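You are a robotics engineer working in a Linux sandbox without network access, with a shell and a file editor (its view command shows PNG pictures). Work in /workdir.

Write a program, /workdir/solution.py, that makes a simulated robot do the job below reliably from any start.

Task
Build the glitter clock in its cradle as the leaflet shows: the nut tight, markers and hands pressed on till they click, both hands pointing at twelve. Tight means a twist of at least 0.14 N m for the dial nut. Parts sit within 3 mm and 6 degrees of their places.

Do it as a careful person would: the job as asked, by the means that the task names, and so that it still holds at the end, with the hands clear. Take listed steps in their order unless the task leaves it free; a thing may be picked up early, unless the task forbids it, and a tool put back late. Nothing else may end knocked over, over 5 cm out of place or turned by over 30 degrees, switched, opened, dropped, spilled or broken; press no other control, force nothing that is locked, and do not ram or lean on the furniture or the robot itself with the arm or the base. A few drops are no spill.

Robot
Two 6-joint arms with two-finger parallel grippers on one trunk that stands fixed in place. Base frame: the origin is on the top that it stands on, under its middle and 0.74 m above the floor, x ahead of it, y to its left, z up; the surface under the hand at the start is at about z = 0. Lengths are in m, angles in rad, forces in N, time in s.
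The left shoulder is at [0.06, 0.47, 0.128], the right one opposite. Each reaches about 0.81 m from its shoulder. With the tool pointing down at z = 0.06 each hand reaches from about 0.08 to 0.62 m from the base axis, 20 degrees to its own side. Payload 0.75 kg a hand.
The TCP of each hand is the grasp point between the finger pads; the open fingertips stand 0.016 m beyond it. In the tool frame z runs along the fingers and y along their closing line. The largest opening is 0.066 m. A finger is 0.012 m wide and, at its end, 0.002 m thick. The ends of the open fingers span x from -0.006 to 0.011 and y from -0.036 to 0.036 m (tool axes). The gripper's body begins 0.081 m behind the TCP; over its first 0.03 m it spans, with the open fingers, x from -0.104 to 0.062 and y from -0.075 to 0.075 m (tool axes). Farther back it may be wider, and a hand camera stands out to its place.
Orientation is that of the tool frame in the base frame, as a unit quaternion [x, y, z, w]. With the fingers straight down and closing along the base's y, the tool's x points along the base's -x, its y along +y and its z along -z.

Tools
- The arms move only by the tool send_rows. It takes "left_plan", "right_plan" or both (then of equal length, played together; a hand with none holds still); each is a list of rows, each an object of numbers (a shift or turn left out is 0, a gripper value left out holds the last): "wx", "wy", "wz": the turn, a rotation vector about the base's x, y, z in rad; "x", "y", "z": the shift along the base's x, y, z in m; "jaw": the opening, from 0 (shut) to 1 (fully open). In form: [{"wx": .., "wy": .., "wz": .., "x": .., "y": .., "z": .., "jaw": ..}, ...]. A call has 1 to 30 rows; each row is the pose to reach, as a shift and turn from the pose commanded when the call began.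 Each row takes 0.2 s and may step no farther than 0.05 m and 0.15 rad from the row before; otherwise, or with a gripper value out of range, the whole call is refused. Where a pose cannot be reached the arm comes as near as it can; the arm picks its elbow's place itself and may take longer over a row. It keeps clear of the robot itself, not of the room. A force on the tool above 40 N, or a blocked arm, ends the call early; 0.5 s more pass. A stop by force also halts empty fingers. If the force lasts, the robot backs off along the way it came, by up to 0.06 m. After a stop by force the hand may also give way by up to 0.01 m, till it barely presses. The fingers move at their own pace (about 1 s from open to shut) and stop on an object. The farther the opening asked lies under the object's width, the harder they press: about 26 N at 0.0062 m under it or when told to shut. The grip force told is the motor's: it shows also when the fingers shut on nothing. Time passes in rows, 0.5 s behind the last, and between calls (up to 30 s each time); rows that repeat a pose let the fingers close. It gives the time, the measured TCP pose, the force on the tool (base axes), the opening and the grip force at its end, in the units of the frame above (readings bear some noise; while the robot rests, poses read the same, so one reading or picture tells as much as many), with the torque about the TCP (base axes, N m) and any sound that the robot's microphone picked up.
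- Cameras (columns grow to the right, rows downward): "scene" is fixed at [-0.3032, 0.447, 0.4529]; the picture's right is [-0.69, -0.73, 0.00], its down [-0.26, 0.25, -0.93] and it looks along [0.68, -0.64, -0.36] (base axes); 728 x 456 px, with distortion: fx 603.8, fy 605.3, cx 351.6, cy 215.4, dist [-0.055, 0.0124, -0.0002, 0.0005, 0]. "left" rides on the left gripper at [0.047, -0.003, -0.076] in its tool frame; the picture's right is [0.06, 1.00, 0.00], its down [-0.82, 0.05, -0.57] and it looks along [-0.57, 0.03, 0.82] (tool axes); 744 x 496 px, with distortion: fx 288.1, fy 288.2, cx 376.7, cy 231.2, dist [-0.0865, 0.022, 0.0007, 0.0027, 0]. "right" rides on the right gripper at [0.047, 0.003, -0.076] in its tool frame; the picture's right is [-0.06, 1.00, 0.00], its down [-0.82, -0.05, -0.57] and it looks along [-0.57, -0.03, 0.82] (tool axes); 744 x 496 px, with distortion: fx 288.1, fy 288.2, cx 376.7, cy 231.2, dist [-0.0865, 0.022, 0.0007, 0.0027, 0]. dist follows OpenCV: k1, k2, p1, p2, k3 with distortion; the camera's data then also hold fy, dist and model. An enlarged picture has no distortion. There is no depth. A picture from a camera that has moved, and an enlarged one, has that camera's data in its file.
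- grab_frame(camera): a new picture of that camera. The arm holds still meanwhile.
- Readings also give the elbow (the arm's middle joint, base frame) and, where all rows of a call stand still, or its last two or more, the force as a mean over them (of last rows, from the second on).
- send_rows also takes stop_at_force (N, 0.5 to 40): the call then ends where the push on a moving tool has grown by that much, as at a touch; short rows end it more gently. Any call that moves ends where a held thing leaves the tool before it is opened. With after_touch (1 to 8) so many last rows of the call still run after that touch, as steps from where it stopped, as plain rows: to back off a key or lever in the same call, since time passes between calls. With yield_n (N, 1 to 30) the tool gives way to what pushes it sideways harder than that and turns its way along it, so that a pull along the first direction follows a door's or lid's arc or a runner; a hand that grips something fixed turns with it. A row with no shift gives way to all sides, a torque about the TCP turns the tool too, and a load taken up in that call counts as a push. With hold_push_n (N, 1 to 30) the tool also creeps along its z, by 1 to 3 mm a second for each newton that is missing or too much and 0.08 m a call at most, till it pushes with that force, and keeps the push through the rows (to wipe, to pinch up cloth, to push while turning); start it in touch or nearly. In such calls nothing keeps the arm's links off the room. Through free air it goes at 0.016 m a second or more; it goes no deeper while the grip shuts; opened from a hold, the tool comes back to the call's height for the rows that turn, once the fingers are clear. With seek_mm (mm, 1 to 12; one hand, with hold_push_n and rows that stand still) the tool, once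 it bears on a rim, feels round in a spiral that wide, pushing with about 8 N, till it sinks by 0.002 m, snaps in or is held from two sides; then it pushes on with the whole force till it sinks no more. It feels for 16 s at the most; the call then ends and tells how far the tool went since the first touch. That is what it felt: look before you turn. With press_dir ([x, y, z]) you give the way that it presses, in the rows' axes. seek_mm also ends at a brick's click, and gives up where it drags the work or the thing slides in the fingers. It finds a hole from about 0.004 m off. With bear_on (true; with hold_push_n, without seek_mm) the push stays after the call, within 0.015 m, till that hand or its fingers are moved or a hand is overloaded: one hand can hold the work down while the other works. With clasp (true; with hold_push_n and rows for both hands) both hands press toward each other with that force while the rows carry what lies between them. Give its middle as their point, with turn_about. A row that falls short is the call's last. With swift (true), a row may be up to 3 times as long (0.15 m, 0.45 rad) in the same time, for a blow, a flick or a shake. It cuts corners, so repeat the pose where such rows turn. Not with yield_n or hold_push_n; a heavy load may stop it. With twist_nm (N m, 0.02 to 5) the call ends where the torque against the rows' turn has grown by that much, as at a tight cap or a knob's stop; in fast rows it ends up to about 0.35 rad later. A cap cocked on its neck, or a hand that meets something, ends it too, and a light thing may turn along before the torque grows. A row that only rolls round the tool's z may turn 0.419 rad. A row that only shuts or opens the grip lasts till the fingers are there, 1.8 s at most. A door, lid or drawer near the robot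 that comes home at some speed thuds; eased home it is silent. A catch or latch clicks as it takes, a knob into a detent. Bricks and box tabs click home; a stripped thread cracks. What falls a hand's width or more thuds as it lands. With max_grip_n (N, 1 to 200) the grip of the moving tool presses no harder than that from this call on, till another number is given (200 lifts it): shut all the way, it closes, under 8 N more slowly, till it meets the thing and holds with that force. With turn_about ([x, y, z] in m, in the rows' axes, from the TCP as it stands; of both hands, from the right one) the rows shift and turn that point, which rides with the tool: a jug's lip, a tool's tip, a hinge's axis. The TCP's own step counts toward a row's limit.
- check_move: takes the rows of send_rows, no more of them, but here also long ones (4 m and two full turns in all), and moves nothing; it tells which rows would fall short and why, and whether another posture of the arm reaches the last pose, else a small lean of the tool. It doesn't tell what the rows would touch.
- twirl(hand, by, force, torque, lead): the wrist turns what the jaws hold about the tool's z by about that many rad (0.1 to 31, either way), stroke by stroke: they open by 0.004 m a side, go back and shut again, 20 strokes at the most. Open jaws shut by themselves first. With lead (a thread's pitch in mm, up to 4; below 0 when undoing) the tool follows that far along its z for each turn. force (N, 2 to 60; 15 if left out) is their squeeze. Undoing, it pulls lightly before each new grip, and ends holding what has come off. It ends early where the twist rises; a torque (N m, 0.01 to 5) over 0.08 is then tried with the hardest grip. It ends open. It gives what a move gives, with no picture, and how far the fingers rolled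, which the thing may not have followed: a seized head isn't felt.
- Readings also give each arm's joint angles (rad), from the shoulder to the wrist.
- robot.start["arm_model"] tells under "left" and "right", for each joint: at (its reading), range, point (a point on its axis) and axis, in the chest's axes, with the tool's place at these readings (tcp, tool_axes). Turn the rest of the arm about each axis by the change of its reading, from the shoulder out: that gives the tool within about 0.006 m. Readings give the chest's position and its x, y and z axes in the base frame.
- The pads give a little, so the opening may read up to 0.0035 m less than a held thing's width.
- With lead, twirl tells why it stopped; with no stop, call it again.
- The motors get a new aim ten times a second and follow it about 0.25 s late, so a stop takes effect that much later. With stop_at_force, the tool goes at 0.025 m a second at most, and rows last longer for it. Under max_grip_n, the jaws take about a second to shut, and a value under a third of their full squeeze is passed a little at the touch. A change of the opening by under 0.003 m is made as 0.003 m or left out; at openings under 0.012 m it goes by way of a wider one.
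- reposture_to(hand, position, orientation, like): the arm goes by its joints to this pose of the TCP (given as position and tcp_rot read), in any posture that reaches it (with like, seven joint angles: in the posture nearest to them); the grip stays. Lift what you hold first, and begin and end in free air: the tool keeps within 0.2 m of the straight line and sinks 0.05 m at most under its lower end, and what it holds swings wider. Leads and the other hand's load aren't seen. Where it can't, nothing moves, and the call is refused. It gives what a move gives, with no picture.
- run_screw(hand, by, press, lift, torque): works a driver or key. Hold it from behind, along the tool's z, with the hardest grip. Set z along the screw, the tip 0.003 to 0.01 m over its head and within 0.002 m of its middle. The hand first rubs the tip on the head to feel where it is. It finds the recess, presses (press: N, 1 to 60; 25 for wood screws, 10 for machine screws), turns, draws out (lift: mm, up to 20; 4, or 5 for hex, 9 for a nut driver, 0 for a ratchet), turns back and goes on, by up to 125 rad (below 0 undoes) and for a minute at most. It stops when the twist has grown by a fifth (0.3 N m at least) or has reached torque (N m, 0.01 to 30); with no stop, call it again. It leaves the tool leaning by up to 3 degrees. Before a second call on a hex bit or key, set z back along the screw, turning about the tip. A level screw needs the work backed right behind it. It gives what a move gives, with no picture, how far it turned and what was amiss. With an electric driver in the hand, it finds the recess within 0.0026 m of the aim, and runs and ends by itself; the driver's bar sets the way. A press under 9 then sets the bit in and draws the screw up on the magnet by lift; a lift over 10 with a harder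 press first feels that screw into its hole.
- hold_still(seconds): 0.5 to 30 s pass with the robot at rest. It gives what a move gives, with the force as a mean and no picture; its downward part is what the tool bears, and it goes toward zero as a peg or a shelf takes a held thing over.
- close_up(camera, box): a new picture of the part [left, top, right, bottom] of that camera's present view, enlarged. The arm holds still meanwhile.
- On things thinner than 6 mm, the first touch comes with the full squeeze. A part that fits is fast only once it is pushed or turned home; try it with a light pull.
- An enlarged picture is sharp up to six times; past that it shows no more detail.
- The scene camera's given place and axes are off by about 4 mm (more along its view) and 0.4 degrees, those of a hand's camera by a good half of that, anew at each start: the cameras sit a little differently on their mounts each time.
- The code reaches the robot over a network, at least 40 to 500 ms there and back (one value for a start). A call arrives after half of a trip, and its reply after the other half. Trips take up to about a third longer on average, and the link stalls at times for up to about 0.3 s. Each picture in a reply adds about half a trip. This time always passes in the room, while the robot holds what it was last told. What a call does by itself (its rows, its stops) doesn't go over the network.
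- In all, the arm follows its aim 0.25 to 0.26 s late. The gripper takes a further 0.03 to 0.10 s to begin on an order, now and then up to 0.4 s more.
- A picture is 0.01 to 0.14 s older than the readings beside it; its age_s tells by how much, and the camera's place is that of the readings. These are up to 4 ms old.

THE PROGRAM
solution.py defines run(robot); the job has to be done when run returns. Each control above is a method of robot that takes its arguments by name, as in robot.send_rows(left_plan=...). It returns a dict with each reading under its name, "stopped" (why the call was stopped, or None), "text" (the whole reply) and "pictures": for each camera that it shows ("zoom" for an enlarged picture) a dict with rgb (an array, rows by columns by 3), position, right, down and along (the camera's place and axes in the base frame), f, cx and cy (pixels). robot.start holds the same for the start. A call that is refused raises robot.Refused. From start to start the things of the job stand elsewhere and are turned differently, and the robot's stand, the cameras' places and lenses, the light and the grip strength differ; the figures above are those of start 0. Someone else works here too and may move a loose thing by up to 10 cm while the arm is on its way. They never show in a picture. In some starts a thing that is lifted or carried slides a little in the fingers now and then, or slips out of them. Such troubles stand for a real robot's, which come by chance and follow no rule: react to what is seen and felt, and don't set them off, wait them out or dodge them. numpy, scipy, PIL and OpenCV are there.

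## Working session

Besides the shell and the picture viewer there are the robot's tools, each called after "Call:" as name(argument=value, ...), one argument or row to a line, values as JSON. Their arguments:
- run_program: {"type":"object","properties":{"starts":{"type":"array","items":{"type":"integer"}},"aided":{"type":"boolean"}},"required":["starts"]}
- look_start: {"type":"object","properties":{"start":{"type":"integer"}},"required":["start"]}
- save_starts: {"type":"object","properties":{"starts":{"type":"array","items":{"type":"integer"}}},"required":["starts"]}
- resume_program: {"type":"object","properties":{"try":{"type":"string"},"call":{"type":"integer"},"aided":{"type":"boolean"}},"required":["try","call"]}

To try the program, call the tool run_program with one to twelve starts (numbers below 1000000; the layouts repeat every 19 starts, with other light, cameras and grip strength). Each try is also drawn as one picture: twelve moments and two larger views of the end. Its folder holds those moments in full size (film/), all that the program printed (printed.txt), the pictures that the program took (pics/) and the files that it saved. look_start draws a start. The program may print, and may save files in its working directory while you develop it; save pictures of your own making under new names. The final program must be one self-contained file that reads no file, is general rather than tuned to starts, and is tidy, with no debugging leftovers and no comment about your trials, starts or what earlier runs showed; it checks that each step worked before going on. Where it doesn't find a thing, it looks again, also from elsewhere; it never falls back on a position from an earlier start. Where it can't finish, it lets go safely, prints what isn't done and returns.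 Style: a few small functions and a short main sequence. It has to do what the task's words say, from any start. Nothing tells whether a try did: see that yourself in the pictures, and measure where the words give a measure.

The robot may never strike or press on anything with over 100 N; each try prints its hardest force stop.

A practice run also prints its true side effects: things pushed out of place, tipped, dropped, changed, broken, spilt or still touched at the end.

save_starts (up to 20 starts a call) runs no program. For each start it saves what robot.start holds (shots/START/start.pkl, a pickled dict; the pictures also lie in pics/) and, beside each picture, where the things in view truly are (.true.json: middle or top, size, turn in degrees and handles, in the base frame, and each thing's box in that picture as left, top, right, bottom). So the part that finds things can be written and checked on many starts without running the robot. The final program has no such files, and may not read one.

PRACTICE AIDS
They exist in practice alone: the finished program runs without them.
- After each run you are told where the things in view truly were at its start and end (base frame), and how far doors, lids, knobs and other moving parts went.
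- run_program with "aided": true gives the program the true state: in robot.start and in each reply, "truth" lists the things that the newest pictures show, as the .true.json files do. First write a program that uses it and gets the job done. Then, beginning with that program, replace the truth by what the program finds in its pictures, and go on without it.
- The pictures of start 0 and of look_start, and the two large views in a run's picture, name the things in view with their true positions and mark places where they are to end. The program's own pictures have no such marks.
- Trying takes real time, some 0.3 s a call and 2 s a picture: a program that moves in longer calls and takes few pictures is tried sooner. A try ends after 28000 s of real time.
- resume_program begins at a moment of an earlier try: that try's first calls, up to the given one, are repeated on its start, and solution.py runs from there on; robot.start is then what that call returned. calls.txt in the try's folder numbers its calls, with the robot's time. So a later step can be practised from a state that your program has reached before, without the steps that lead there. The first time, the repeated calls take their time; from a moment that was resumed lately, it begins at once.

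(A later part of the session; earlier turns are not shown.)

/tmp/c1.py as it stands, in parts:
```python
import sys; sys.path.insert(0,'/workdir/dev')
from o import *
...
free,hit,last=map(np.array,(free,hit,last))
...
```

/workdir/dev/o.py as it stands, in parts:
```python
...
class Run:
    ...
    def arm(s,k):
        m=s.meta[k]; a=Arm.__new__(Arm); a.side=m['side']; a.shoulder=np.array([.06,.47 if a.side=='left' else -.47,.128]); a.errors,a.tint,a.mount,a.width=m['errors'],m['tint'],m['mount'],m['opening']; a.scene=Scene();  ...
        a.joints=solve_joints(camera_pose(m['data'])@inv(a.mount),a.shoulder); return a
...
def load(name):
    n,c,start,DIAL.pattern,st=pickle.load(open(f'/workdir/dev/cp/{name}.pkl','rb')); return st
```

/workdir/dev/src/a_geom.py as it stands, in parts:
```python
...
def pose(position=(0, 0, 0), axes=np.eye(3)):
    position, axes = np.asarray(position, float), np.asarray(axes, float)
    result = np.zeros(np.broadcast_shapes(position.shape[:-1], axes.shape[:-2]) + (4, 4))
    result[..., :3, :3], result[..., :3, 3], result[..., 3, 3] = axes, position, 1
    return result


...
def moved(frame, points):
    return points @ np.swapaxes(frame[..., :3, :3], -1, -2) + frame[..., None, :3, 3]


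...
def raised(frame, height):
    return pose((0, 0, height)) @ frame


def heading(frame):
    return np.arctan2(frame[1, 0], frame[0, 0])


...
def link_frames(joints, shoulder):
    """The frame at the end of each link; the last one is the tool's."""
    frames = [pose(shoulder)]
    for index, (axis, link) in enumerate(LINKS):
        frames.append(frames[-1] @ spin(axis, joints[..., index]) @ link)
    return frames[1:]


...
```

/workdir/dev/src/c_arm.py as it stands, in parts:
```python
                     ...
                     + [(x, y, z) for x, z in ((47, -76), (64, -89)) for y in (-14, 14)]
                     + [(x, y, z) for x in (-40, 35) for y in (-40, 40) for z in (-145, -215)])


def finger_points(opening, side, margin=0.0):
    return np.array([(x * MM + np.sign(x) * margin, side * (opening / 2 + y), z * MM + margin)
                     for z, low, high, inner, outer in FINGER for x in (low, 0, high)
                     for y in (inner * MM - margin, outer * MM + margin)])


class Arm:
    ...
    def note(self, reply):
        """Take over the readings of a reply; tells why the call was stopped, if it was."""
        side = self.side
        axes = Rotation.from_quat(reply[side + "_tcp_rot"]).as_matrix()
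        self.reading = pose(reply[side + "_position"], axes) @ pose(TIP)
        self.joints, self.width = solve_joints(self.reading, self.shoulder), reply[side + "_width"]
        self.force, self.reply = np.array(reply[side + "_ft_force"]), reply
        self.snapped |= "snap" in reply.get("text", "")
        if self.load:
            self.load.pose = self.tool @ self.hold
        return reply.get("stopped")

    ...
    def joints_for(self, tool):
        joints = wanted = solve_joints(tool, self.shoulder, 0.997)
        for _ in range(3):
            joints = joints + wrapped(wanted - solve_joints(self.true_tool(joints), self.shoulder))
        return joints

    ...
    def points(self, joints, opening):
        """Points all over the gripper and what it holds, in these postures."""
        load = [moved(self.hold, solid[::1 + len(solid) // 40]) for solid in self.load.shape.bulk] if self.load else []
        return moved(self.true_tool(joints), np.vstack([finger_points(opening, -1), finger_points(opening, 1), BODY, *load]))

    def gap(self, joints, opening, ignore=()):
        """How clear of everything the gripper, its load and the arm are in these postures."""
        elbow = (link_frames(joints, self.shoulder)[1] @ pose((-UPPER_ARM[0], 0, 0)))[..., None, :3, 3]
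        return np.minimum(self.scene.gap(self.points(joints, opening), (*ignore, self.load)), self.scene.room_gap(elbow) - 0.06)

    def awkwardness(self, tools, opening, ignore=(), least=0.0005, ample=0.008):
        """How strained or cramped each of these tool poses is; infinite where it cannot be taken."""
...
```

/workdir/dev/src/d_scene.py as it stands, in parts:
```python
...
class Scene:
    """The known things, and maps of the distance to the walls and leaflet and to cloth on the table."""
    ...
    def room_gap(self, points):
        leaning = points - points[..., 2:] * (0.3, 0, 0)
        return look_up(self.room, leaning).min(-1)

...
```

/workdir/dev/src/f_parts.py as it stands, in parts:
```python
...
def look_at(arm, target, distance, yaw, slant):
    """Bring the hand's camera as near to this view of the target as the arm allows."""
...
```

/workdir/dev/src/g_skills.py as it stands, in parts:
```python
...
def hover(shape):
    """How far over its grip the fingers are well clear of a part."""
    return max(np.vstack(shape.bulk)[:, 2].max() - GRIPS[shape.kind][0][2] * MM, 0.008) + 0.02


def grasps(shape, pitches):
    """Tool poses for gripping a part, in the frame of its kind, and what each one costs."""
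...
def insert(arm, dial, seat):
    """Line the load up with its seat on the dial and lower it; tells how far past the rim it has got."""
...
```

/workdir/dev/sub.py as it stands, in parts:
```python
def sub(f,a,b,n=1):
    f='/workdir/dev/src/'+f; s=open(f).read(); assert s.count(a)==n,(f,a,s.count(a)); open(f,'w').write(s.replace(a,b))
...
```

```bash
cd /workdir/dev; cat > /tmp/e1.py <<'EOF'
import sys; sys.path.insert(0,'/workdir/dev')
from sub import *
sub('c_arm','''def finger_points(opening, side, margin=0.0):
    return np.array([(x * MM + np.sign(x) * margin, side * (opening / 2 + y), z * MM + margin)
                     for z, low, high, inner, outer in FINGER for x in (low, 0, high)
                     for y in (inner * MM - margin, outer * MM + margin)])
''','''# The robot keeps its hand this far from a block of these half sizes at the foot of its arm.
FOOT_DISTANCE, FOOT = 0.097, np.array([0.029, 0.022, 0.042])


def finger_points(opening, side, margin=0.0):
    return np.array([(x * MM + np.sign(x) * margin, side * (opening / 2 + y), z * MM + margin)
                     for z, low, high, inner, outer in FINGER for x in (low, 0, high)
                     for y in (inner * MM - margin, outer * MM + margin)])


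def gripper_points(opening):
    return np.vstack([finger_points(opening, -1), finger_points(opening, 1), BODY])
''')
sub('c_arm','''(x, y, z) for x in (-40, 35) for y in (-40, 40) for z in (-145, -215)])


#''','''(x, y, z) for x in (-40, 35) for y in (-40, 40) for z in (-145, -215)])
#''')
sub('c_arm','np.vstack([finger_points(opening, -1), finger_points(opening, 1), BODY, *load]))','np.vstack([gripper_points(opening), *load]))')
sub('c_arm','''        elbow = (link_frames(joints, self.shoulder)[1] @ pose((-UPPER_ARM[0], 0, 0)))[..., None, :3, 3]
        return np.minimum(self.scene.gap(self.points(joints, opening), (*ignore, self.load)), self.scene.room_gap(elbow) - 0.06)
''','''        frames = link_frames(joints, self.shoulder)
        elbow = (frames[1] @ pose((-UPPER_ARM[0], 0, 0)))[..., None, :3, 3]
        past_foot = np.abs(moved(frames[-1], gripper_points(FULL_OPENING)) - self.shoulder * (1, 1, 0)) - FOOT
        return np.min([self.scene.gap(self.points(joints, opening), (*ignore, self.load)), self.scene.room_gap(elbow) - 0.06,
                       norm(np.maximum(past_foot, 0), axis=-1).min(-1) - FOOT_DISTANCE], 0)
''')
sub('c_arm','''        self.snapped |= "snap" in reply.get("text", "")
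        if self.load:
            self.load.pose = self.tool @ self.hold
        return reply.get("stopped")''','''        self.snapped |= "snap" in reply.get("text", "")
        if self.load:
            self.load.pose = self.tool @ self.hold
        return reply.get("stopped") or "out of reach" * ("out of reach" in reply.get("text", ""))''')
EOF
cat sub.py; python3 /tmp/e1.py
cat > /tmp/c4.py <<'EOF'
import sys; sys.path.insert(0,'/tmp')
from c1 import *
print(why)
st=load('044_start2_s00'); R=st['R']; R.errors=0*R.errors; R.scene=Scene()
g=R.gap(hit,.066); print(np.percentile(g,[0,50,90,95,99,100])); print(np.sort(g)[-10:])
for j in hit[g>0]: print(j, link_frames(j,sh)[-1][:3,3])
EOF
python3 /tmp/c4.py
```

```text
def sub(f,a,b,n=1):
    f='/workdir/dev/src/'+f; s=open(f).read(); assert s.count(a)==n,(f,a,s.count(a)); open(f,'w').write(s.replace(a,b))
def between(f,a,b,new):
    f='/workdir/dev/src/'+f; s=open(f).read(); i=s.index(a); j=s.index(b,i+1) if b else len(s); open(f,'w').write(s[:i]+new+s[j:])
Counter({'ok': 1416, ("the arm would meet the robot's body", False, True): 283, ('joint 6 at its end (1 is at the shoulder)', True, False): 46, ("the arm would meet the robot's body", True, True): 46, ('joint 6 at its end (1 is at the shoulder)', False, False): 27, ("the arm would meet the robot's body", False, False): 2, ('the arm is stretched', True, False): 1})
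[-0.033  0.008  0.02   0.024  0.034  0.039]
[0.028 0.029 0.029 0.031 0.032 0.032 0.034 0.039 0.039 0.039]
[ 1.285 -0.33   1.094 -0.19   1.     2.541] [ 0.13  -0.346  0.014]
[ 0.982 -0.604  1.101 -0.     1.074 -0.915] [ 0.14  -0.354  0.05 ]
[ 1.437 -0.466  1.119  0.061  0.981  0.652] [ 0.066 -0.328  0.026]
[ 0.37  -0.309  1.052  0.274  0.957 -2.199] [ 0.197 -0.368  0.019]
[ 1.744 -0.44   0.946 -0.08   1.368 -0.23 ] [ 0.056 -0.347  0.075]
[ 0.228 -0.113  1.012  0.496  1.075  0.607] [ 0.179 -0.348  0.015]
[ 1.314 -0.846  1.113 -0.021  1.251  0.361] [ 0.092 -0.361  0.077]
[ 1.369 -0.487  1.107  0.029  0.97   0.874] [ 0.083 -0.321  0.031]
[ 1.247 -0.482  1.1   -0.036  0.976 -0.912] [ 0.117 -0.329  0.032]
[ 0.748 -0.653  1.19  -0.208  0.902  0.973] [ 0.193 -0.391  0.038]
[ 1.42  -0.499  1.099 -0.043  1.017 -0.652] [ 0.091 -0.329  0.035]
[ 1.053 -0.586  1.059 -0.048  1.093  1.48 ] [ 0.14  -0.342  0.059]
[-0.412 -0.424  1.132  0.364  0.861  1.456] [ 0.237 -0.481  0.024]
[ 0.917 -0.279  1.021  0.244  1.068  0.624] [ 0.111 -0.325  0.026]
[ 1.744 -0.408  1.025 -0.104  1.149 -0.408] [ 0.058 -0.332  0.043]
[-0.259 -0.392  1.126  0.385  0.87  -1.808] [ 0.234 -0.455  0.02 ]
[ 0.669 -0.486  1.093  0.034  1.     0.647] [ 0.172 -0.371  0.035]
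[-0.122  0.068  0.798  0.128  1.516  0.114] [ 0.18  -0.457  0.049]
[-0.093 -0.718  1.25   0.317  0.833 -0.991] [ 0.216 -0.436  0.036]
[ 0.654 -0.676  1.083  0.04   1.132  2.273] [ 0.168 -0.375  0.065]
[ 0.298 -0.512  1.069  0.361  1.102  1.208] [ 0.179 -0.36   0.057]
[ 1.395 -0.467  1.01   0.159  1.232  0.582] [ 0.049 -0.336  0.059]
[ 1.548 -0.444  1.085 -0.029  0.945 -0.982] [ 0.071 -0.31   0.03 ]
[ 1.071 -0.137  1.024 -0.534  1.113 -0.618] [ 0.214 -0.398  0.023]
[ 0.63  -0.635  1.037 -0.075  1.171 -1.523] [ 0.188 -0.398  0.073]
[ 0.702 -0.447  1.055  0.071  1.011  0.873] [ 0.171 -0.356  0.038]
[ 1.843 -0.776  1.065 -0.077  1.239  1.058] [ 0.039 -0.343  0.083]
[ 1.289 -0.567  1.298 -0.376  0.559  0.865] [ 0.148 -0.313  0.01 ]
[ 1.522 -0.632  1.062  0.063  1.115 -1.153] [ 0.058 -0.322  0.065]
[ 0.744 -0.481  1.036  0.319  1.203  0.924] [ 0.114 -0.332  0.061]
[ 0.407 -0.389  1.09   0.009  1.119  0.027] [ 0.165 -0.423  0.026]
[ 1.236 -0.506  1.147 -0.031  0.999 -0.348] [ 0.109 -0.35   0.025]
[ 0.392 -0.574  1.122 -0.048  0.988  0.874] [ 0.2   -0.419  0.04 ]
[ 0.444 -0.388  1.089  0.171  0.884 -1.736] [ 0.202 -0.374  0.021]
[ 1.765 -0.569  0.983 -0.114  1.399 -0.406] [ 0.064 -0.358  0.085]
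[ 1.363 -0.696  1.038 -0.037  1.239  1.882] [ 0.092 -0.339  0.08 ]
[ 1.277 -0.382  0.968  0.224  1.323  0.504] [ 0.05  -0.339  0.065]
[ 0.086 -0.395  1.111  0.024  0.869  0.918] [ 0.22  -0.45   0.015]
[ 1.625 -0.54   1.189  0.028  0.867 -0.385] [ 0.049 -0.325  0.019]
[ 1.341 -0.65   1.143 -0.021  1.04   0.463] [ 0.093 -0.339  0.045]
[ 1.012 -0.511  0.974 -0.238  1.31  -0.796] [ 0.173 -0.386  0.08 ]
[ 1.29  -0.751  1.06   0.073  1.218 -1.021] [ 0.085 -0.339  0.081]
[ 1.16  -0.303  0.91  -0.302  1.391 -0.526] [ 0.17  -0.379  0.074]
[ 1.121 -0.507  1.103  0.043  0.963 -1.244] [ 0.124 -0.327  0.035]
[ 0.222 -0.823  1.103 -0.001  1.3   -0.116] [ 0.162 -0.448  0.077]
[ 0.937 -0.52   1.148  0.011  0.969  0.323] [ 0.139 -0.358  0.026]
[ 1.38  -0.461  0.994 -0.181  1.289 -0.551] [ 0.122 -0.355  0.065]
[-0.042 -0.45   1.09  -0.002  0.931 -1.499] [ 0.223 -0.48   0.029]
[ 0.294 -0.645  1.116  0.121  1.025 -0.994] [ 0.197 -0.408  0.053]
[ 0.232 -0.543  1.038  0.104  1.121  1.086] [ 0.2   -0.414  0.059]
[ 0.015 -0.669  1.038 -0.053  1.255  2.39 ] [ 0.191 -0.477  0.077]
[ 0.969 -0.458  1.046  0.088  1.095  0.575] [ 0.126 -0.341  0.044]
[ 0.197 -0.304  1.079 -0.253  0.903 -0.976] [ 0.227 -0.483  0.012]
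[ 0.362 -0.465  1.072 -0.159  0.994  1.842] [ 0.219 -0.437  0.038]
[ 1.484 -0.37   1.072 -0.085  0.969 -0.562] [ 0.09  -0.319  0.022]
[ 0.997 -0.401  1.124  0.025  0.883  0.486] [ 0.138 -0.339  0.014]
[ 0.928 -0.348  0.939  0.094  1.345  0.214] [ 0.118 -0.359  0.063]
[ 0.328 -0.395  1.106  0.017  0.872  0.802] [ 0.212 -0.413  0.016]
[ 1.545 -0.726  1.107  0.02   1.148 -0.428] [ 0.061 -0.34   0.065]
[ 1.759 -0.43   1.071 -0.056  1.125 -0.227] [ 0.048 -0.345  0.035]
[ 1.372 -0.495  1.115 -0.021  0.947  1.348] [ 0.091 -0.319  0.03 ]
[-0.125 -0.584  1.131  0.221  0.964  1.82 ] [ 0.22  -0.448  0.044]
[ 0.443 -0.719  1.285 -0.291  0.738  0.795] [ 0.22  -0.438  0.028]
[ 1.176 -0.487  1.078 -0.097  1.02   2.05 ] [ 0.133 -0.333  0.039]
[ 1.283 -0.318  1.08  -0.445  1.038  2.273] [ 0.175 -0.354  0.026]
[ 0.3   -0.365  1.072  0.135  0.998  0.637] [ 0.192 -0.402  0.023]
[ 0.732 -0.453  1.095  0.209  0.923 -1.599] [ 0.161 -0.335  0.031]
[ 1.487 -0.712  1.072  0.001  1.209 -0.515] [ 0.072 -0.343  0.073]
[-0.068 -0.447  1.161  0.255  0.77  -1.222] [ 0.233 -0.446  0.016]
[ 1.917 -0.465  1.101 -0.266  0.945  1.7  ] [ 0.046 -0.304  0.033]
[ 0.708 -0.274  1.146 -0.755  1.03  -0.815] [ 0.248 -0.479  0.033]
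[ 0.583 -0.442  1.066 -0.034  0.965 -0.98 ] [ 0.201 -0.387  0.034]
[ 1.397 -0.534  1.138  0.005  0.959 -0.503] [ 0.085 -0.328  0.03 ]
[ 0.978 -0.273  1.11   0.52   1.002  0.818] [ 0.06  -0.304  0.02 ]
[ 0.532 -0.637  1.035  0.206  1.212 -1.812] [ 0.161 -0.366  0.076]
[ 0.842 -0.178  0.861 -0.171  1.426 -0.253] [ 0.173 -0.4    0.063]
[ 0.632 -0.276  0.946 -0.096  1.286 -0.197] [ 0.175 -0.411  0.049]
[ 0.532 -0.443  1.026 -0.098  1.12  -0.55 ] [ 0.196 -0.414  0.047]
[ 1.242 -0.425  0.989 -0.255  1.251  2.434] [ 0.152 -0.356  0.061]
[ 1.164 -0.574  1.055 -0.088  1.14  -0.983] [ 0.134 -0.348  0.059]
[ 0.762 -0.511  1.1    0.009  0.992  0.676] [ 0.166 -0.364  0.037]
[ 1.826  0.291  0.02  -0.191  1.749 -0.369] [ 0.018 -0.144  0.121]
[ 1.781 -0.499  1.027 -0.186  1.167 -0.887] [ 0.069 -0.324  0.058]
[ 0.003 -0.566  1.076  0.006  1.065  0.794] [ 0.208 -0.466  0.051]
[ 0.48  -0.54   1.017  0.048  1.26   0.251] [ 0.166 -0.403  0.066]
[ 0.625 -0.412  1.095 -0.145  0.868  1.443] [ 0.212 -0.387  0.023]
[ 0.209 -0.445  1.084 -0.004  0.932  1.474] [ 0.221 -0.434  0.03 ]
[ 1.224 -0.523  1.125  0.007  0.962 -0.751] [ 0.111 -0.331  0.032]
[-0.05  -0.629  1.041  0.041  1.211  0.623] [ 0.193 -0.467  0.07 ]
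[ 0.074 -0.606  1.028 -0.106  1.212 -0.981] [ 0.199 -0.484  0.072]
[ 1.159 -0.423  1.069 -0.215  1.    -1.11 ] [ 0.16  -0.343  0.034]
[ 1.119 -0.442  0.998 -0.254  1.245  2.407] [ 0.164 -0.369  0.061]
[ 0.144 -0.369  1.082  0.126  0.975  0.669] [ 0.203 -0.425  0.02 ]
[ 1.765 -0.643  1.013 -0.031  1.366 -0.175] [ 0.046 -0.361  0.083]
[ 0.981 -0.275  1.076 -0.215  0.851 -1.016] [ 0.185 -0.351  0.005]
[-0.228 -0.225  0.947  0.15   1.285  0.259] [ 0.188 -0.467  0.043]
[ 1.283 -0.65   1.065  0.121  1.151  1.585] [ 0.075 -0.326  0.068]
[ 0.752 -0.238  0.91   0.228  1.371  0.369] [ 0.118 -0.349  0.06 ]
[ 1.233 -0.448  1.137 -0.289  0.849  1.517] [ 0.156 -0.328  0.022]
[ 1.393 -0.66   1.059  0.003  1.17  -0.848] [ 0.086 -0.334  0.069]
[ 0.329 -0.421  1.109  0.005  0.879 -0.689] [ 0.214 -0.418  0.02 ]
[ 0.971 -0.466  1.004 -0.277  1.204 -0.911] [ 0.187 -0.385  0.064]
[ 0.693 -0.488  1.123  0.034  0.913  2.265] [ 0.178 -0.361  0.028]
[-0.132 -0.697  1.049  0.115  1.214 -1.544] [ 0.198 -0.468  0.078]
[ 0.259 -0.38   1.045 -0.32   1.114 -0.832] [ 0.211 -0.495  0.041]
[ 0.194 -0.486  1.083 -0.013  0.978  1.879] [ 0.218 -0.439  0.037]
[ 0.98  -0.317  0.897  0.096  1.427  0.187] [ 0.11  -0.358  0.074]
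[ 0.07  -0.416  1.113  0.37   0.896  1.378] [ 0.221 -0.395  0.028]
[ 1.793 -0.426  1.107 -0.035  0.938 -0.52 ] [ 0.034 -0.321  0.022]
[ 1.328 -0.385  0.966 -0.292  1.296 -0.658] [ 0.151 -0.358  0.066]
[ 0.744 -0.593  1.054 -0.017  1.103 -1.989] [ 0.177 -0.371  0.061]
[ 1.308 -0.375  1.098  0.074  0.922  0.634] [ 0.086 -0.319  0.016]
[ 1.015 -0.468  1.08  -0.027  0.966  1.909] [ 0.148 -0.333  0.034]
[ 1.181 -0.373  1.062  0.207  1.059  0.712] [ 0.076 -0.325  0.03 ]
[ 0.494 -0.136  0.92   0.25   1.272  0.355] [ 0.152 -0.361  0.037]
[ 1.85  -0.376  1.003 -0.409  1.389 -0.63 ] [ 0.114 -0.346  0.074]
[ 0.341 -0.583  1.031 -0.088  1.172  2.143] [ 0.203 -0.435  0.066]
[ 0.214 -0.534  1.279  0.43   0.563 -0.985] [ 0.226 -0.386  0.011]
[ 0.885 -0.371  1.105 -0.12   0.791  1.139] [ 0.185 -0.342  0.013]
[ 1.002 -0.217  1.036  0.322  1.056  0.601] [ 0.083 -0.32   0.017]
[ 0.541 -0.467  1.05   0.09   1.016 -1.962] [ 0.193 -0.374  0.042]
[ 0.471 -0.677  1.042 -0.041  1.348 -0.265] [ 0.158 -0.43   0.079]
[ 1.282 -0.692  1.055 -0.025  1.271 -0.361] [ 0.1   -0.358  0.076]
[ 0.161 -0.453  1.082  0.066  0.975 -2.14 ] [ 0.216 -0.435  0.032]
[ 0.72  -0.079  0.819 -0.015  1.57  -0.016] [ 0.145 -0.4    0.072]
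[ 0.505 -0.485  1.157  0.005  0.889 -0.418] [ 0.189 -0.399  0.018]
[ 0.105 -0.521  1.062  0.091  1.101  0.811] [ 0.2   -0.436  0.049]
[ 0.173 -0.55   1.293 -0.248  0.481  0.513] [ 0.249 -0.461  0.01 ]
[ 0.263 -0.501  1.103 -0.313  1.036 -1.234] [ 0.216 -0.49   0.043]
[ 1.484 -0.531  1.093 -0.044  1.015 -1.4  ] [ 0.084 -0.32   0.041]
[ 1.603 -0.51   1.079 -0.174  1.043 -1.255] [ 0.09  -0.319  0.045]
[ 1.618 -0.536  1.065  0.036  1.055  1.146] [ 0.044 -0.318  0.049]
[ 0.451 -0.444  1.061  0.181  1.009  1.171] [ 0.187 -0.369  0.039]
[ 0.532 -0.404  1.072  0.026  0.913  1.081] [ 0.202 -0.378  0.026]
[ 1.017 -0.616  1.047  0.029  1.189  0.498] [ 0.125 -0.351  0.067]
[ 0.543 -0.499  0.979  0.105  1.274  0.467] [ 0.162 -0.381  0.071]
[ 0.332 -0.278  1.011 -0.33   1.157 -0.63 ] [ 0.209 -0.488  0.036]
[ 0.552 -0.632  1.036 -0.148  1.179 -1.456] [ 0.2   -0.421  0.074]
[ 0.805 -0.48   1.037  0.067  1.186  0.318] [ 0.139 -0.367  0.051]
[ 1.286 -0.39   1.112 -0.062  0.996 -0.31 ] [ 0.109 -0.346  0.017]
[ 0.692 -0.41   1.044 -0.209  1.038 -0.992] [ 0.206 -0.402  0.038]
[ 1.419 -0.485  1.167  0.009  0.906  0.389] [ 0.079 -0.332  0.017]
[ 0.937 -0.767  1.092 -0.007  1.268 -0.276] [ 0.128 -0.381  0.074]
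[ 0.318 -0.613  1.102 -0.013  1.114 -0.351] [ 0.186 -0.432  0.051]
[ 0.086 -0.619  1.065 -0.007  1.132 -0.744] [ 0.201 -0.461  0.062]
[ 0.43  -0.552  1.079 -0.06   1.029  1.298] [ 0.205 -0.413  0.048]
[ 1.057 -0.622  1.04  -0.133  1.175  1.786] [ 0.151 -0.356  0.07 ]
[ 0.019 -0.413  1.101  0.027  0.894 -2.068] [ 0.225 -0.465  0.02 ]
[ 0.992 -0.372  1.058 -0.19   0.978  2.174] [ 0.175 -0.352  0.026]
[ 1.373 -0.667  1.087  0.118  1.104 -1.179] [ 0.069 -0.324  0.064]
[-0.282 -0.547  0.979  0.088  1.264  0.565] [ 0.199 -0.49   0.077]
[ 1.353 -0.829  1.122  0.129  1.163 -0.834] [ 0.065 -0.338  0.075]
[ 0.588  0.101  0.806 -0.112  1.451 -0.099] [ 0.174 -0.423  0.035]
[ 0.802 -0.408  1.087  0.041  0.89   1.59 ] [ 0.171 -0.341  0.023]
[-0.044 -0.174  1.026  0.35   1.029  0.606] [ 0.208 -0.411  0.011]
[ 1.463 -0.656  1.05   0.076  1.18   1.51 ] [ 0.057 -0.328  0.072]
[ 1.011 -0.497  1.078 -0.121  0.99  -1.533] [ 0.166 -0.347  0.041]
[ 1.211 -0.652  1.038  0.043  1.271  0.433] [ 0.094 -0.352  0.075]
[ 0.508 -0.54   1.111  0.223  0.943 -1.335] [ 0.185 -0.359  0.042]
[ 0.803 -0.351  1.016 -0.138  1.157 -0.406] [ 0.174 -0.393  0.038]
[ 0.833 -0.505  0.988  0.122  1.256  0.566] [ 0.131 -0.352  0.069]
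[ 1.372 -0.689  1.09   0.045  1.133 -0.861] [ 0.081 -0.334  0.065]
[ 0.575 -0.509  1.036  0.111  1.093  1.076] [ 0.176 -0.366  0.054]
[ 1.194 -0.535  1.153 -0.472  0.944  1.689] [ 0.189 -0.354  0.041]
[ 0.886 -0.531  1.057  0.337  1.25   0.916] [ 0.081 -0.333  0.066]
[ 0.626 -0.435  0.978  0.051  1.306  0.159] [ 0.153 -0.389  0.064]
[-0.061 -0.202  1.093  0.593  1.011  0.745] [ 0.206 -0.374  0.018]
[ 1.624 -0.221  1.008 -0.227  1.097 -0.465] [ 0.097 -0.329  0.021]
[ 0.791 -0.444  1.083  0.111  0.93  -1.582] [ 0.165 -0.34   0.031]
[ 0.521 -0.581  1.101  0.119  1.005 -1.181] [ 0.185 -0.376  0.048]
[ 0.221 -0.439  1.098 -0.065  0.911  1.588] [ 0.222 -0.442  0.026]
[ 0.812 -0.527  1.136  0.063  0.918 -0.877] [ 0.16  -0.352  0.03 ]
[ 1.445 -0.584  1.045 -0.073  1.188 -0.693] [ 0.093 -0.339  0.063]
[ 0.939 -0.425  1.12   0.305  0.903 -1.78 ] [ 0.116 -0.312  0.023]
[ 0.663 -0.489  0.979  0.113  1.259  0.507] [ 0.152 -0.367  0.069]
[-0.13  -0.624  1.186  0.099  0.908 -0.704] [ 0.207 -0.474  0.032]
[ 0.762 -0.262  1.079  0.01   1.091  0.021] [ 0.139 -0.392  0.012]
[ 0.45  -0.599  1.026  0.125  1.182  1.232] [ 0.178 -0.382  0.071]
[ 0.535 -0.386  1.044 -0.116  1.079 -0.502] [ 0.195 -0.418  0.034]
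[ 1.078 -0.426  1.039  0.372  1.232  0.799] [ 0.052 -0.325  0.058]
[ 0.742 -0.535  0.99   0.083  1.263  0.467] [ 0.146 -0.366  0.072]
[ 1.324 -0.671  1.021  0.088  1.266  1.058] [ 0.072 -0.338  0.083]
[-0.124 -0.574  1.09  -0.024  1.031  0.715] [ 0.21  -0.491  0.049]
[ 0.71  -0.237  0.976 -0.298  1.143 -0.597] [ 0.21  -0.419  0.034]
[ 1.357 -0.515  1.104  0.025  0.97  -1.022] [ 0.091 -0.318  0.036]
[ 1.247 -0.661  1.039  0.034  1.274  0.37 ] [ 0.091 -0.352  0.076]
[ 1.102 -0.419  1.111 -0.025  0.892  2.174] [ 0.135 -0.326  0.019]
[ 0.212 -0.405  1.075  0.09   0.924 -1.912] [ 0.222 -0.422  0.026]
[ 0.09  -0.735  1.075  0.169  1.159 -1.173] [ 0.198 -0.427  0.078]
[ 0.333 -0.625  1.063  0.001  1.131 -0.786] [ 0.195 -0.425  0.063]
[ 1.324 -0.717  1.124 -0.051  1.107  0.688] [ 0.101 -0.342  0.059]
[ 1.636 -0.486  1.073 -0.183  1.071 -1.018] [ 0.087 -0.324  0.043]
[ 0.07  -0.592  1.049 -0.111  1.135  1.801] [ 0.209 -0.479  0.063]
[ 0.795 -0.45   1.062 -0.083  1.087 -0.488] [ 0.17  -0.383  0.039]
[ 1.27  -0.607  1.077 -0.048  1.124 -1.077] [ 0.113 -0.341  0.057]
[ 0.249 -0.565  1.058 -0.031  1.083  1.73 ] [ 0.21  -0.435  0.056]
[ 0.349 -0.588  1.258 -0.521  0.717  1.308] [ 0.241 -0.477  0.026]
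[ 0.226 -0.499  1.039  0.295  1.143 -2.044] [ 0.191 -0.384  0.058]
[ 0.348 -0.426  1.122  0.024  0.855 -0.735] [ 0.212 -0.412  0.018]
[ 0.189 -0.327  1.015  0.326  1.14  -2.402] [ 0.191 -0.383  0.039]
[ 1.635 -0.488  1.121  0.062  1.074  0.349] [ 0.039 -0.349  0.03 ]
[ 1.741  0.041  0.148  0.002  1.379 -0.564] [-0.001 -0.11   0.153]
[ 1.718 -0.549  1.188 -0.083  0.859  0.75 ] [ 0.05  -0.321  0.021]
[ 0.079 -0.514  1.094  0.072  0.969 -1.248] [ 0.218 -0.447  0.039]
[ 0.69  -0.476  1.015 -0.351  1.26  -0.883] [ 0.206 -0.444  0.07 ]
[ 1.098 -0.044  0.866  0.214  1.462  0.218] [ 0.069 -0.35   0.053]
[ 0.687 -0.448  1.065  0.066  0.99  -2.177] [ 0.179 -0.36   0.035]
[ 0.516 -0.687  1.044 -0.002  1.215 -0.907] [ 0.179 -0.406  0.077]
[-0.138 -0.553  1.087 -0.011  1.043 -1.001] [ 0.206 -0.495  0.046]
[ 0.844 -0.409  0.948 -0.028  1.411 -0.064] [ 0.138 -0.392  0.074]
[ 0.734 -0.583  1.079 -0.009  1.084 -0.717] [ 0.17  -0.376  0.053]
[ 0.723 -0.621  1.041 -0.034  1.141 -1.867] [ 0.179 -0.377  0.069]
[ 1.095 -0.507  1.089 -0.052  1.023 -0.896] [ 0.138 -0.344  0.039]
[-0.395 -0.707  1.062  0.257  1.248 -1.742] [ 0.197 -0.474  0.081]
[ 1.277 -0.454  1.11   0.061  0.915 -1.615] [ 0.099 -0.315  0.025]
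[-0.393 -0.189  0.975  0.24   1.173  0.41 ] [ 0.203 -0.477  0.027]
[ 0.752 -0.351  1.069 -0.105  0.95  -0.674] [ 0.188 -0.378  0.019]
[ 1.058 -0.339  1.02  -0.169  1.169 -0.439] [ 0.154 -0.374  0.038]
[ 1.345 -0.488  1.122  0.031  0.91  -0.751] [ 0.092 -0.316  0.028]
[ 1.123 -0.506  1.137  0.019  0.926 -0.85 ] [ 0.124 -0.334  0.027]
[ 0.675 -0.522  1.012  0.027  1.297  0.112] [ 0.148 -0.392  0.067]
[ 1.651 -0.365  1.129 -0.019  0.808  1.695] [ 0.047 -0.305  0.006]
[ 1.021 -0.123  0.978  0.198  1.181  0.278] [ 0.09  -0.344  0.018]
[ 0.962 -0.39   1.158  0.369  0.808  1.424] [ 0.105 -0.302  0.012]
[ 0.726 -0.733  1.098  0.001  1.212  0.159] [ 0.149 -0.39   0.068]Traceback (most recent call last):
  File "/tmp/e1.py", line 3, in <module>
    sub('c_arm','''def finger_points(opening, side, margin=0.0):
    ~~~^^^^^^^^^^^^^^^^^^^^^^^^^^^^^^^^^^^^^^^^^^^^^^^^^^^^^^^^^
        return np.array([(x * MM + np.sign(x) * margin, side * (opening / 2 + y), z * MM + margin)
        ^^^^^^^^^^^^^^^^^^^^^^^^^^^^^^^^^^^^^^^^^^^^^^^^^^^^^^^^^^^^^^^^^^^^^^^^^^^^^^^^^^^^^^^^^^
    ...<13 lines>...
        return np.vstack([finger_points(opening, -1), finger_points(opening, 1), BODY])
        ^^^^^^^^^^^^^^^^^^^^^^^^^^^^^^^^^^^^^^^^^^^^^^^^^^^^^^^^^^^^^^^^^^^^^^^^^^^^^^^
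    ''')
    ^^^^
  File "/workdir/dev/sub.py", line 2, in sub
    f='/workdir/dev/src/'+f; s=open(f).read(); assert s.count(a)==n,(f,a,s.count(a)); open(f,'w').write(s.replace(a,b))
                               ~~~~^^^
FileNotFoundError: [Errno 2] No such file or directory: '/workdir/dev/src/c_arm'
```

```bash
cd /workdir/dev; sed -i "s/sub('c_arm'/sub('c_arm.py'/" /tmp/e1.py; python3 /tmp/e1.py; sed -i 's/^for j in hit\[g>0\]:/for j in hit[g>0][:10]:/' /tmp/c4.py; python3 /tmp/c4.py 2>&1 | tail -14
```

```text
Counter({'ok': 1416, ("the arm would meet the robot's body", False, True): 283, ('joint 6 at its end (1 is at the shoulder)', True, False): 46, ("the arm would meet the robot's body", True, True): 46, ('joint 6 at its end (1 is at the shoulder)', False, False): 27, ("the arm would meet the robot's body", False, False): 2, ('the arm is stretched', True, False): 1})
[-0.044 -0.016 -0.009 -0.007 -0.002  0.012]
[-0.006 -0.006 -0.005 -0.005 -0.004 -0.003 -0.001 -0.     0.     0.012]
[ 1.826  0.291  0.02  -0.191  1.749 -0.369] [ 0.018 -0.144  0.121]
[ 1.741  0.041  0.148  0.002  1.379 -0.564] [-0.001 -0.11   0.153]
```

```bash
cd /workdir/dev; cat > /tmp/p1.py <<'EOF'
import sys; sys.path.insert(0,'/workdir/dev')
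from o import *
np.set_printoptions(precision=3,suppress=True,linewidth=200,formatter=None)
for s in (2,3,5,6):
    st=load(f'044_start{s}_s00'); R,L=st['R'],st['L']; sc=R.scene; m=sc.the(MOVEMENT); c=sc.the(CRADLE)
    print(s,m.place,round(heading(m.pose)/DEG),'dist',norm((m.place-R.shoulder)[:2]),'cradle',c.place,round(heading(c.pose)/DEG), 'dial',sc.the(DIAL).place)
    for p in (-45,-30,-20,-10,0,10,20,30,45):
        tools,costs=grasps(MOVEMENT,[p]); T=m.pose@tools
        print('  ',p,[np.round(R.awkwardness(raised(T,h),.066,[m]),1) for h in (0,hover(MOVEMENT))],np.round(R.gap(R.joints_for(T),.066,[m]),3),R.joints_for(T)[:,[2,4,5]].ravel().round(2))
    for yaw in(-55,55):
        try:
            R.travel=lambda t,o:print('   view',yaw,t[:3,3],t[:3,2]); look_at(R,m.middle,MOVEMENT.radius+.14,yaw*DEG,15)
        except Trouble as e: print(e)
EOF
python3 /tmp/p1.py; grep -h "MOVED\|measured\|discovered" /workdir/runs/044_start{2,3,5,6}/log.txt | head -30
```

```text
2 [ 0.11  -0.329  0.   ] 114 dist 0.14940264531495454 cradle [ 0.307 -0.234  0.   ] -104 dial [ 0.255 -0.471  0.045]
   -45 [array([inf, inf]), array([ 0., inf])] [-0.004 -0.082] [ 0.8   1.34  0.23  1.34  1.03 -0.43]
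   -30 [array([inf, inf]), array([ 0., inf])] [-0.002 -0.062] [ 0.92  1.16  0.33  1.33  0.9  -0.99]
   -20 [array([inf, inf]), array([0.4, inf])] [-0.01  -0.051] [ 1.    1.05  0.42  1.3   0.81 -1.46]
   -10 [array([inf, inf]), array([2.2, inf])] [-0.018 -0.041] [ 1.08  0.94  0.58  1.24  0.79 -1.93]
   0 [array([inf, inf]), array([inf, inf])] [-0.027 -0.032] [ 1.16  0.85  0.81  1.17  0.85 -2.3 ]
   10 [array([inf, inf]), array([inf, 4.1])] [-0.036 -0.024] [ 1.23  0.79  1.17  1.09  0.95 -2.55]
   20 [array([inf, inf]), array([inf, 1.7])] [-0.047 -0.015] [ 1.29  0.8   1.64  1.01  1.06 -2.7 ]
   30 [array([inf, inf]), array([inf, 1.3])] [-0.058 -0.006] [ 1.33  0.89  2.11  0.93  1.17 -2.81]
   45 [array([inf, inf]), array([inf, 1.5])] [-0.078  0.003] [ 1.35  1.04  2.68  0.81  1.34 -2.9 ]
   view -55 [ 0.049 -0.283  0.052] [-0.051  0.048 -0.998]
   view 55 [ 0.173 -0.301  0.052] [ 0.065  0.026 -0.998]
3 [ 0.054 -0.316  0.   ] -67 dist 0.15364395063333527 cradle [ 0.312 -0.242  0.   ] 0 dial [ 0.258 -0.444  0.045]
   -45 [array([inf, inf]), array([inf, 0.9])] [-0.054 -0.006] [ 1.17  1.07 -0.38  0.89  1.24  0.35]
   -30 [array([inf, inf]), array([inf, 0.5])] [-0.046 -0.011] [ 1.2   0.94 -0.74  0.99  1.08  0.51]
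   -20 [array([inf, inf]), array([inf, 0.3])] [-0.037 -0.013] [ 1.2   0.86 -1.07  1.05  0.98  0.67]
   -10 [array([inf, inf]), array([inf, 0.3])] [-0.027 -0.016] [ 1.19  0.81 -1.48  1.11  0.89  0.9 ]
   0 [array([inf, inf]), array([inf, inf])] [-0.022 -0.018] [ 1.16  0.82 -1.88  1.15  0.82  1.23]
   10 [array([inf, inf]), array([0.8, inf])] [-0.018 -0.024] [ 1.11  0.89 -2.21  1.18  0.81  1.63]
   20 [array([inf, inf]), array([ 1., inf])] [-0.015 -0.034] [ 1.06  0.98 -2.45  1.2   0.86  2.03]
   30 [array([inf, inf]), array([1.4, inf])] [-0.012 -0.044] [ 1.    1.09 -2.62  1.2   0.94  2.37]
   45 [array([inf, inf]), array([2.1, inf])] [-0.008 -0.054] [ 0.9   1.25 -2.78  1.17  1.08  2.74]
   view -55 [-0.011 -0.287  0.052] [-0.064  0.029 -0.998]
   view 55 [ 0.124 -0.28   0.052] [ 0.063  0.03  -0.998]
5 [ 0.227 -0.43   0.   ] -25 dist 0.17156486730546475 cradle [ 0.37  -0.193  0.   ] 1 dial [ 0.403 -0.46   0.045]
   -45 [array([inf, 0.3]), array([inf,  0.])] [-0.064  0.006] [ 1.27  1.02  0.42  0.74  1.36 -0.33]
   -30 [array([inf, 0.2]), array([inf,  0.])] [-0.048  0.006] [ 1.26  0.86  0.93  0.86  1.18 -0.44]
   -20 [array([inf,  4.]), array([inf,  0.])] [-0.035  0.001] [ 1.22  0.79  1.36  0.94  1.06 -0.55]
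   -10 [array([inf, inf]), array([3., 0.])] [-0.026 -0.007] [ 1.17  0.78  1.8   1.02  0.94 -0.71]
   0 [array([inf, inf]), array([0.5, 0.1])] [-0.02  -0.015] [ 1.1   0.84  2.16  1.09  0.84 -0.95]
   10 [array([inf, inf]), array([0.6, 1. ])] [-0.012 -0.023] [ 1.03  0.95  2.42  1.16  0.78 -1.3 ]
   20 [array([inf, inf]), array([0.9, inf])] [-0.004 -0.032] [ 0.95  1.06  2.58  1.22  0.78 -1.74]
   30 [array([3.2, inf]), array([1.1, inf])] [ 0.003 -0.044] [ 0.87  1.19  2.7   1.26  0.86 -2.17]
   45 [array([1.7, inf]), array([1.3, inf])] [ 0.006 -0.061] [ 0.76  1.37  2.8   1.27  1.02 -2.68]
   view -55 [ 0.254 -0.366  0.067] [ 0.117  0.249 -0.961]
   view 55 [ 0.263 -0.463  0.079] [ 0.301 -0.361 -0.883]
6 [ 0.166 -0.348  0.   ] -84 dist 0.1615926402053181 cradle [ 0.269 -0.196  0.   ] 180 dial [ 0.332 -0.416  0.045]
   -45 [array([inf, inf]), array([inf,  0.])] [-0.079 -0.023] [ 1.37  0.98 -0.44  0.74  1.36  0.27]
   -30 [array([inf, inf]), array([inf,  0.])] [-0.059 -0.004] [ 1.34  0.82 -1.05  0.87  1.18  0.35]
   -20 [array([inf, inf]), array([inf, 0.2])] [-0.048 -0.002] [ 1.28  0.75 -1.54  0.95  1.06  0.44]
   -10 [array([inf, inf]), array([inf, 0.5])] [-0.037 -0.01 ] [ 1.22  0.75 -2.    1.04  0.94  0.57]
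   0 [array([inf, inf]), array([inf, 1.6])] [-0.026 -0.019] [ 1.14  0.83 -2.33  1.13  0.83  0.78]
   10 [array([inf, inf]), array([1.7, inf])] [-0.017 -0.031] [ 1.05  0.94 -2.55  1.21  0.75  1.11]
   20 [array([inf, inf]), array([1.3, inf])] [-0.007 -0.043] [ 0.97  1.06 -2.69  1.28  0.74  1.56]
   30 [array([inf, inf]), array([1.3, inf])] [-0.    -0.055] [ 0.88  1.19 -2.78  1.33  0.82  2.04]
   45 [array([2.7, inf]), array([1.5, inf])] [ 0.004 -0.076] [ 0.76  1.37 -2.87  1.37  0.99  2.66]
   view -55 [ 0.158 -0.274  0.052] [-0.009  0.069 -0.998]
   view 55 [ 0.201 -0.397  0.149] [ 0.366 -0.698 -0.616]
  discovered dial [262.9 -444.2  46.1  36.0  37.1 -1417.7] 0.73
  discovered cradle [306.7 -234.1   3.1  -0.1  -9.1 -1818.2] 0.79
  discovered movement [109.9 -329.2  -2.5 -12.5   2.1 1983.7] 0.74
  discovered tray [266.9 -46.2  -0.6   3.9   2.6 -23.6] 0.97
  measured cradle [306.8 -233.4  -0.0] 165.8 0.79
  measured movement [109.9 -328.8   0.3] 113.5 0.67
  [67 send_rows] stopped in row 7 (right hand): the force on the tool passed its limit at 63 N (the readings are from after the stop); the commanded pose is now the measured one []
TROUBLE the movement the right arm was stopped on its way: stopped in row 7 (right hand): the force on the tool passed its limit at 63 N (the readings are from after the stop); the commanded pose is now the measured one
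  measured movement [109.8 -328.6   0.2] 113.5 0.69
  [135 send_rows] stopped in row 5 (right hand): the force on the tool passed its limit at 54 N (the readings are from after the stop); the commanded pose is now the measured one []
TROUBLE the movement the right arm was stopped on its way: stopped in row 5 (right hand): the force on the tool passed its limit at 54 N (the readings are from after the stop); the commanded pose is now the measured one
  MOVED movement [110.2 -328.2   0.2] [122.5 -316.1  -2.1] 0.771245718530256
  measured movement [122.5 -316.2   0.9] 110.8 0.52
  measured movement [122.0 -315.9   0.5] 111.2 0.54
  discovered dial [267.4 -453.0  46.2 -23.6 -36.6 -1729.6] 0.78
  discovered cradle [311.7 -242.4   1.8  -2.0   9.7   8.0] 0.99
  discovered movement [ 53.5 -316.5   2.4  -3.0  -9.2 -1169.2] 0.72
  discovered tray [249.3 -29.6  -0.7   1.5  -9.2 3137.0] 0.99
  measured cradle [311.6 -241.5   0.7] -89.6 0.77
  measured movement [ 52.4 -316.4   0.7] -67.1 0.64
  [53 send_rows] stopped in row 12 (right hand): the arm was blocked (upper arm on something outside); the commanded pose is now the measured one []
TROUBLE the movement the right arm was stopped on its way: stopped in row 12 (right hand): the arm was blocked (upper arm on something outside); the commanded pose is now the measured one
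  measured movement [ 52.7 -316.4   1.0] -67.0 0.59
  [91 send_rows] stopped in row 5 (right hand): the force on the tool passed its limit at 46 N (the readings are from after the stop); the commanded pose is now the measured one []
TROUBLE the movement the right arm was stopped on its way: stopped in row 5 (right hand): the force on the tool passed its limit at 46 N (the readings are from after the stop); the commanded pose is now the measured one
  measured movement [ 48.6 -310.4   0.9] -65.8 0.62
  [115 send_rows] stopped in row 12 (right hand): the arm was blocked (upper arm on something outside); the commanded pose is now the measured one []
TROUBLE the movement the right arm was stopped on its way: stopped in row 12 (right hand): the arm was blocked (upper arm on something outside); the commanded pose is now the measured one
  measured movement [ 48.6 -310.4   0.6] -65.9 0.6
  discovered dial [389.2 -466.0  44.2 -31.7   7.9 -1141.3] 0.72
```

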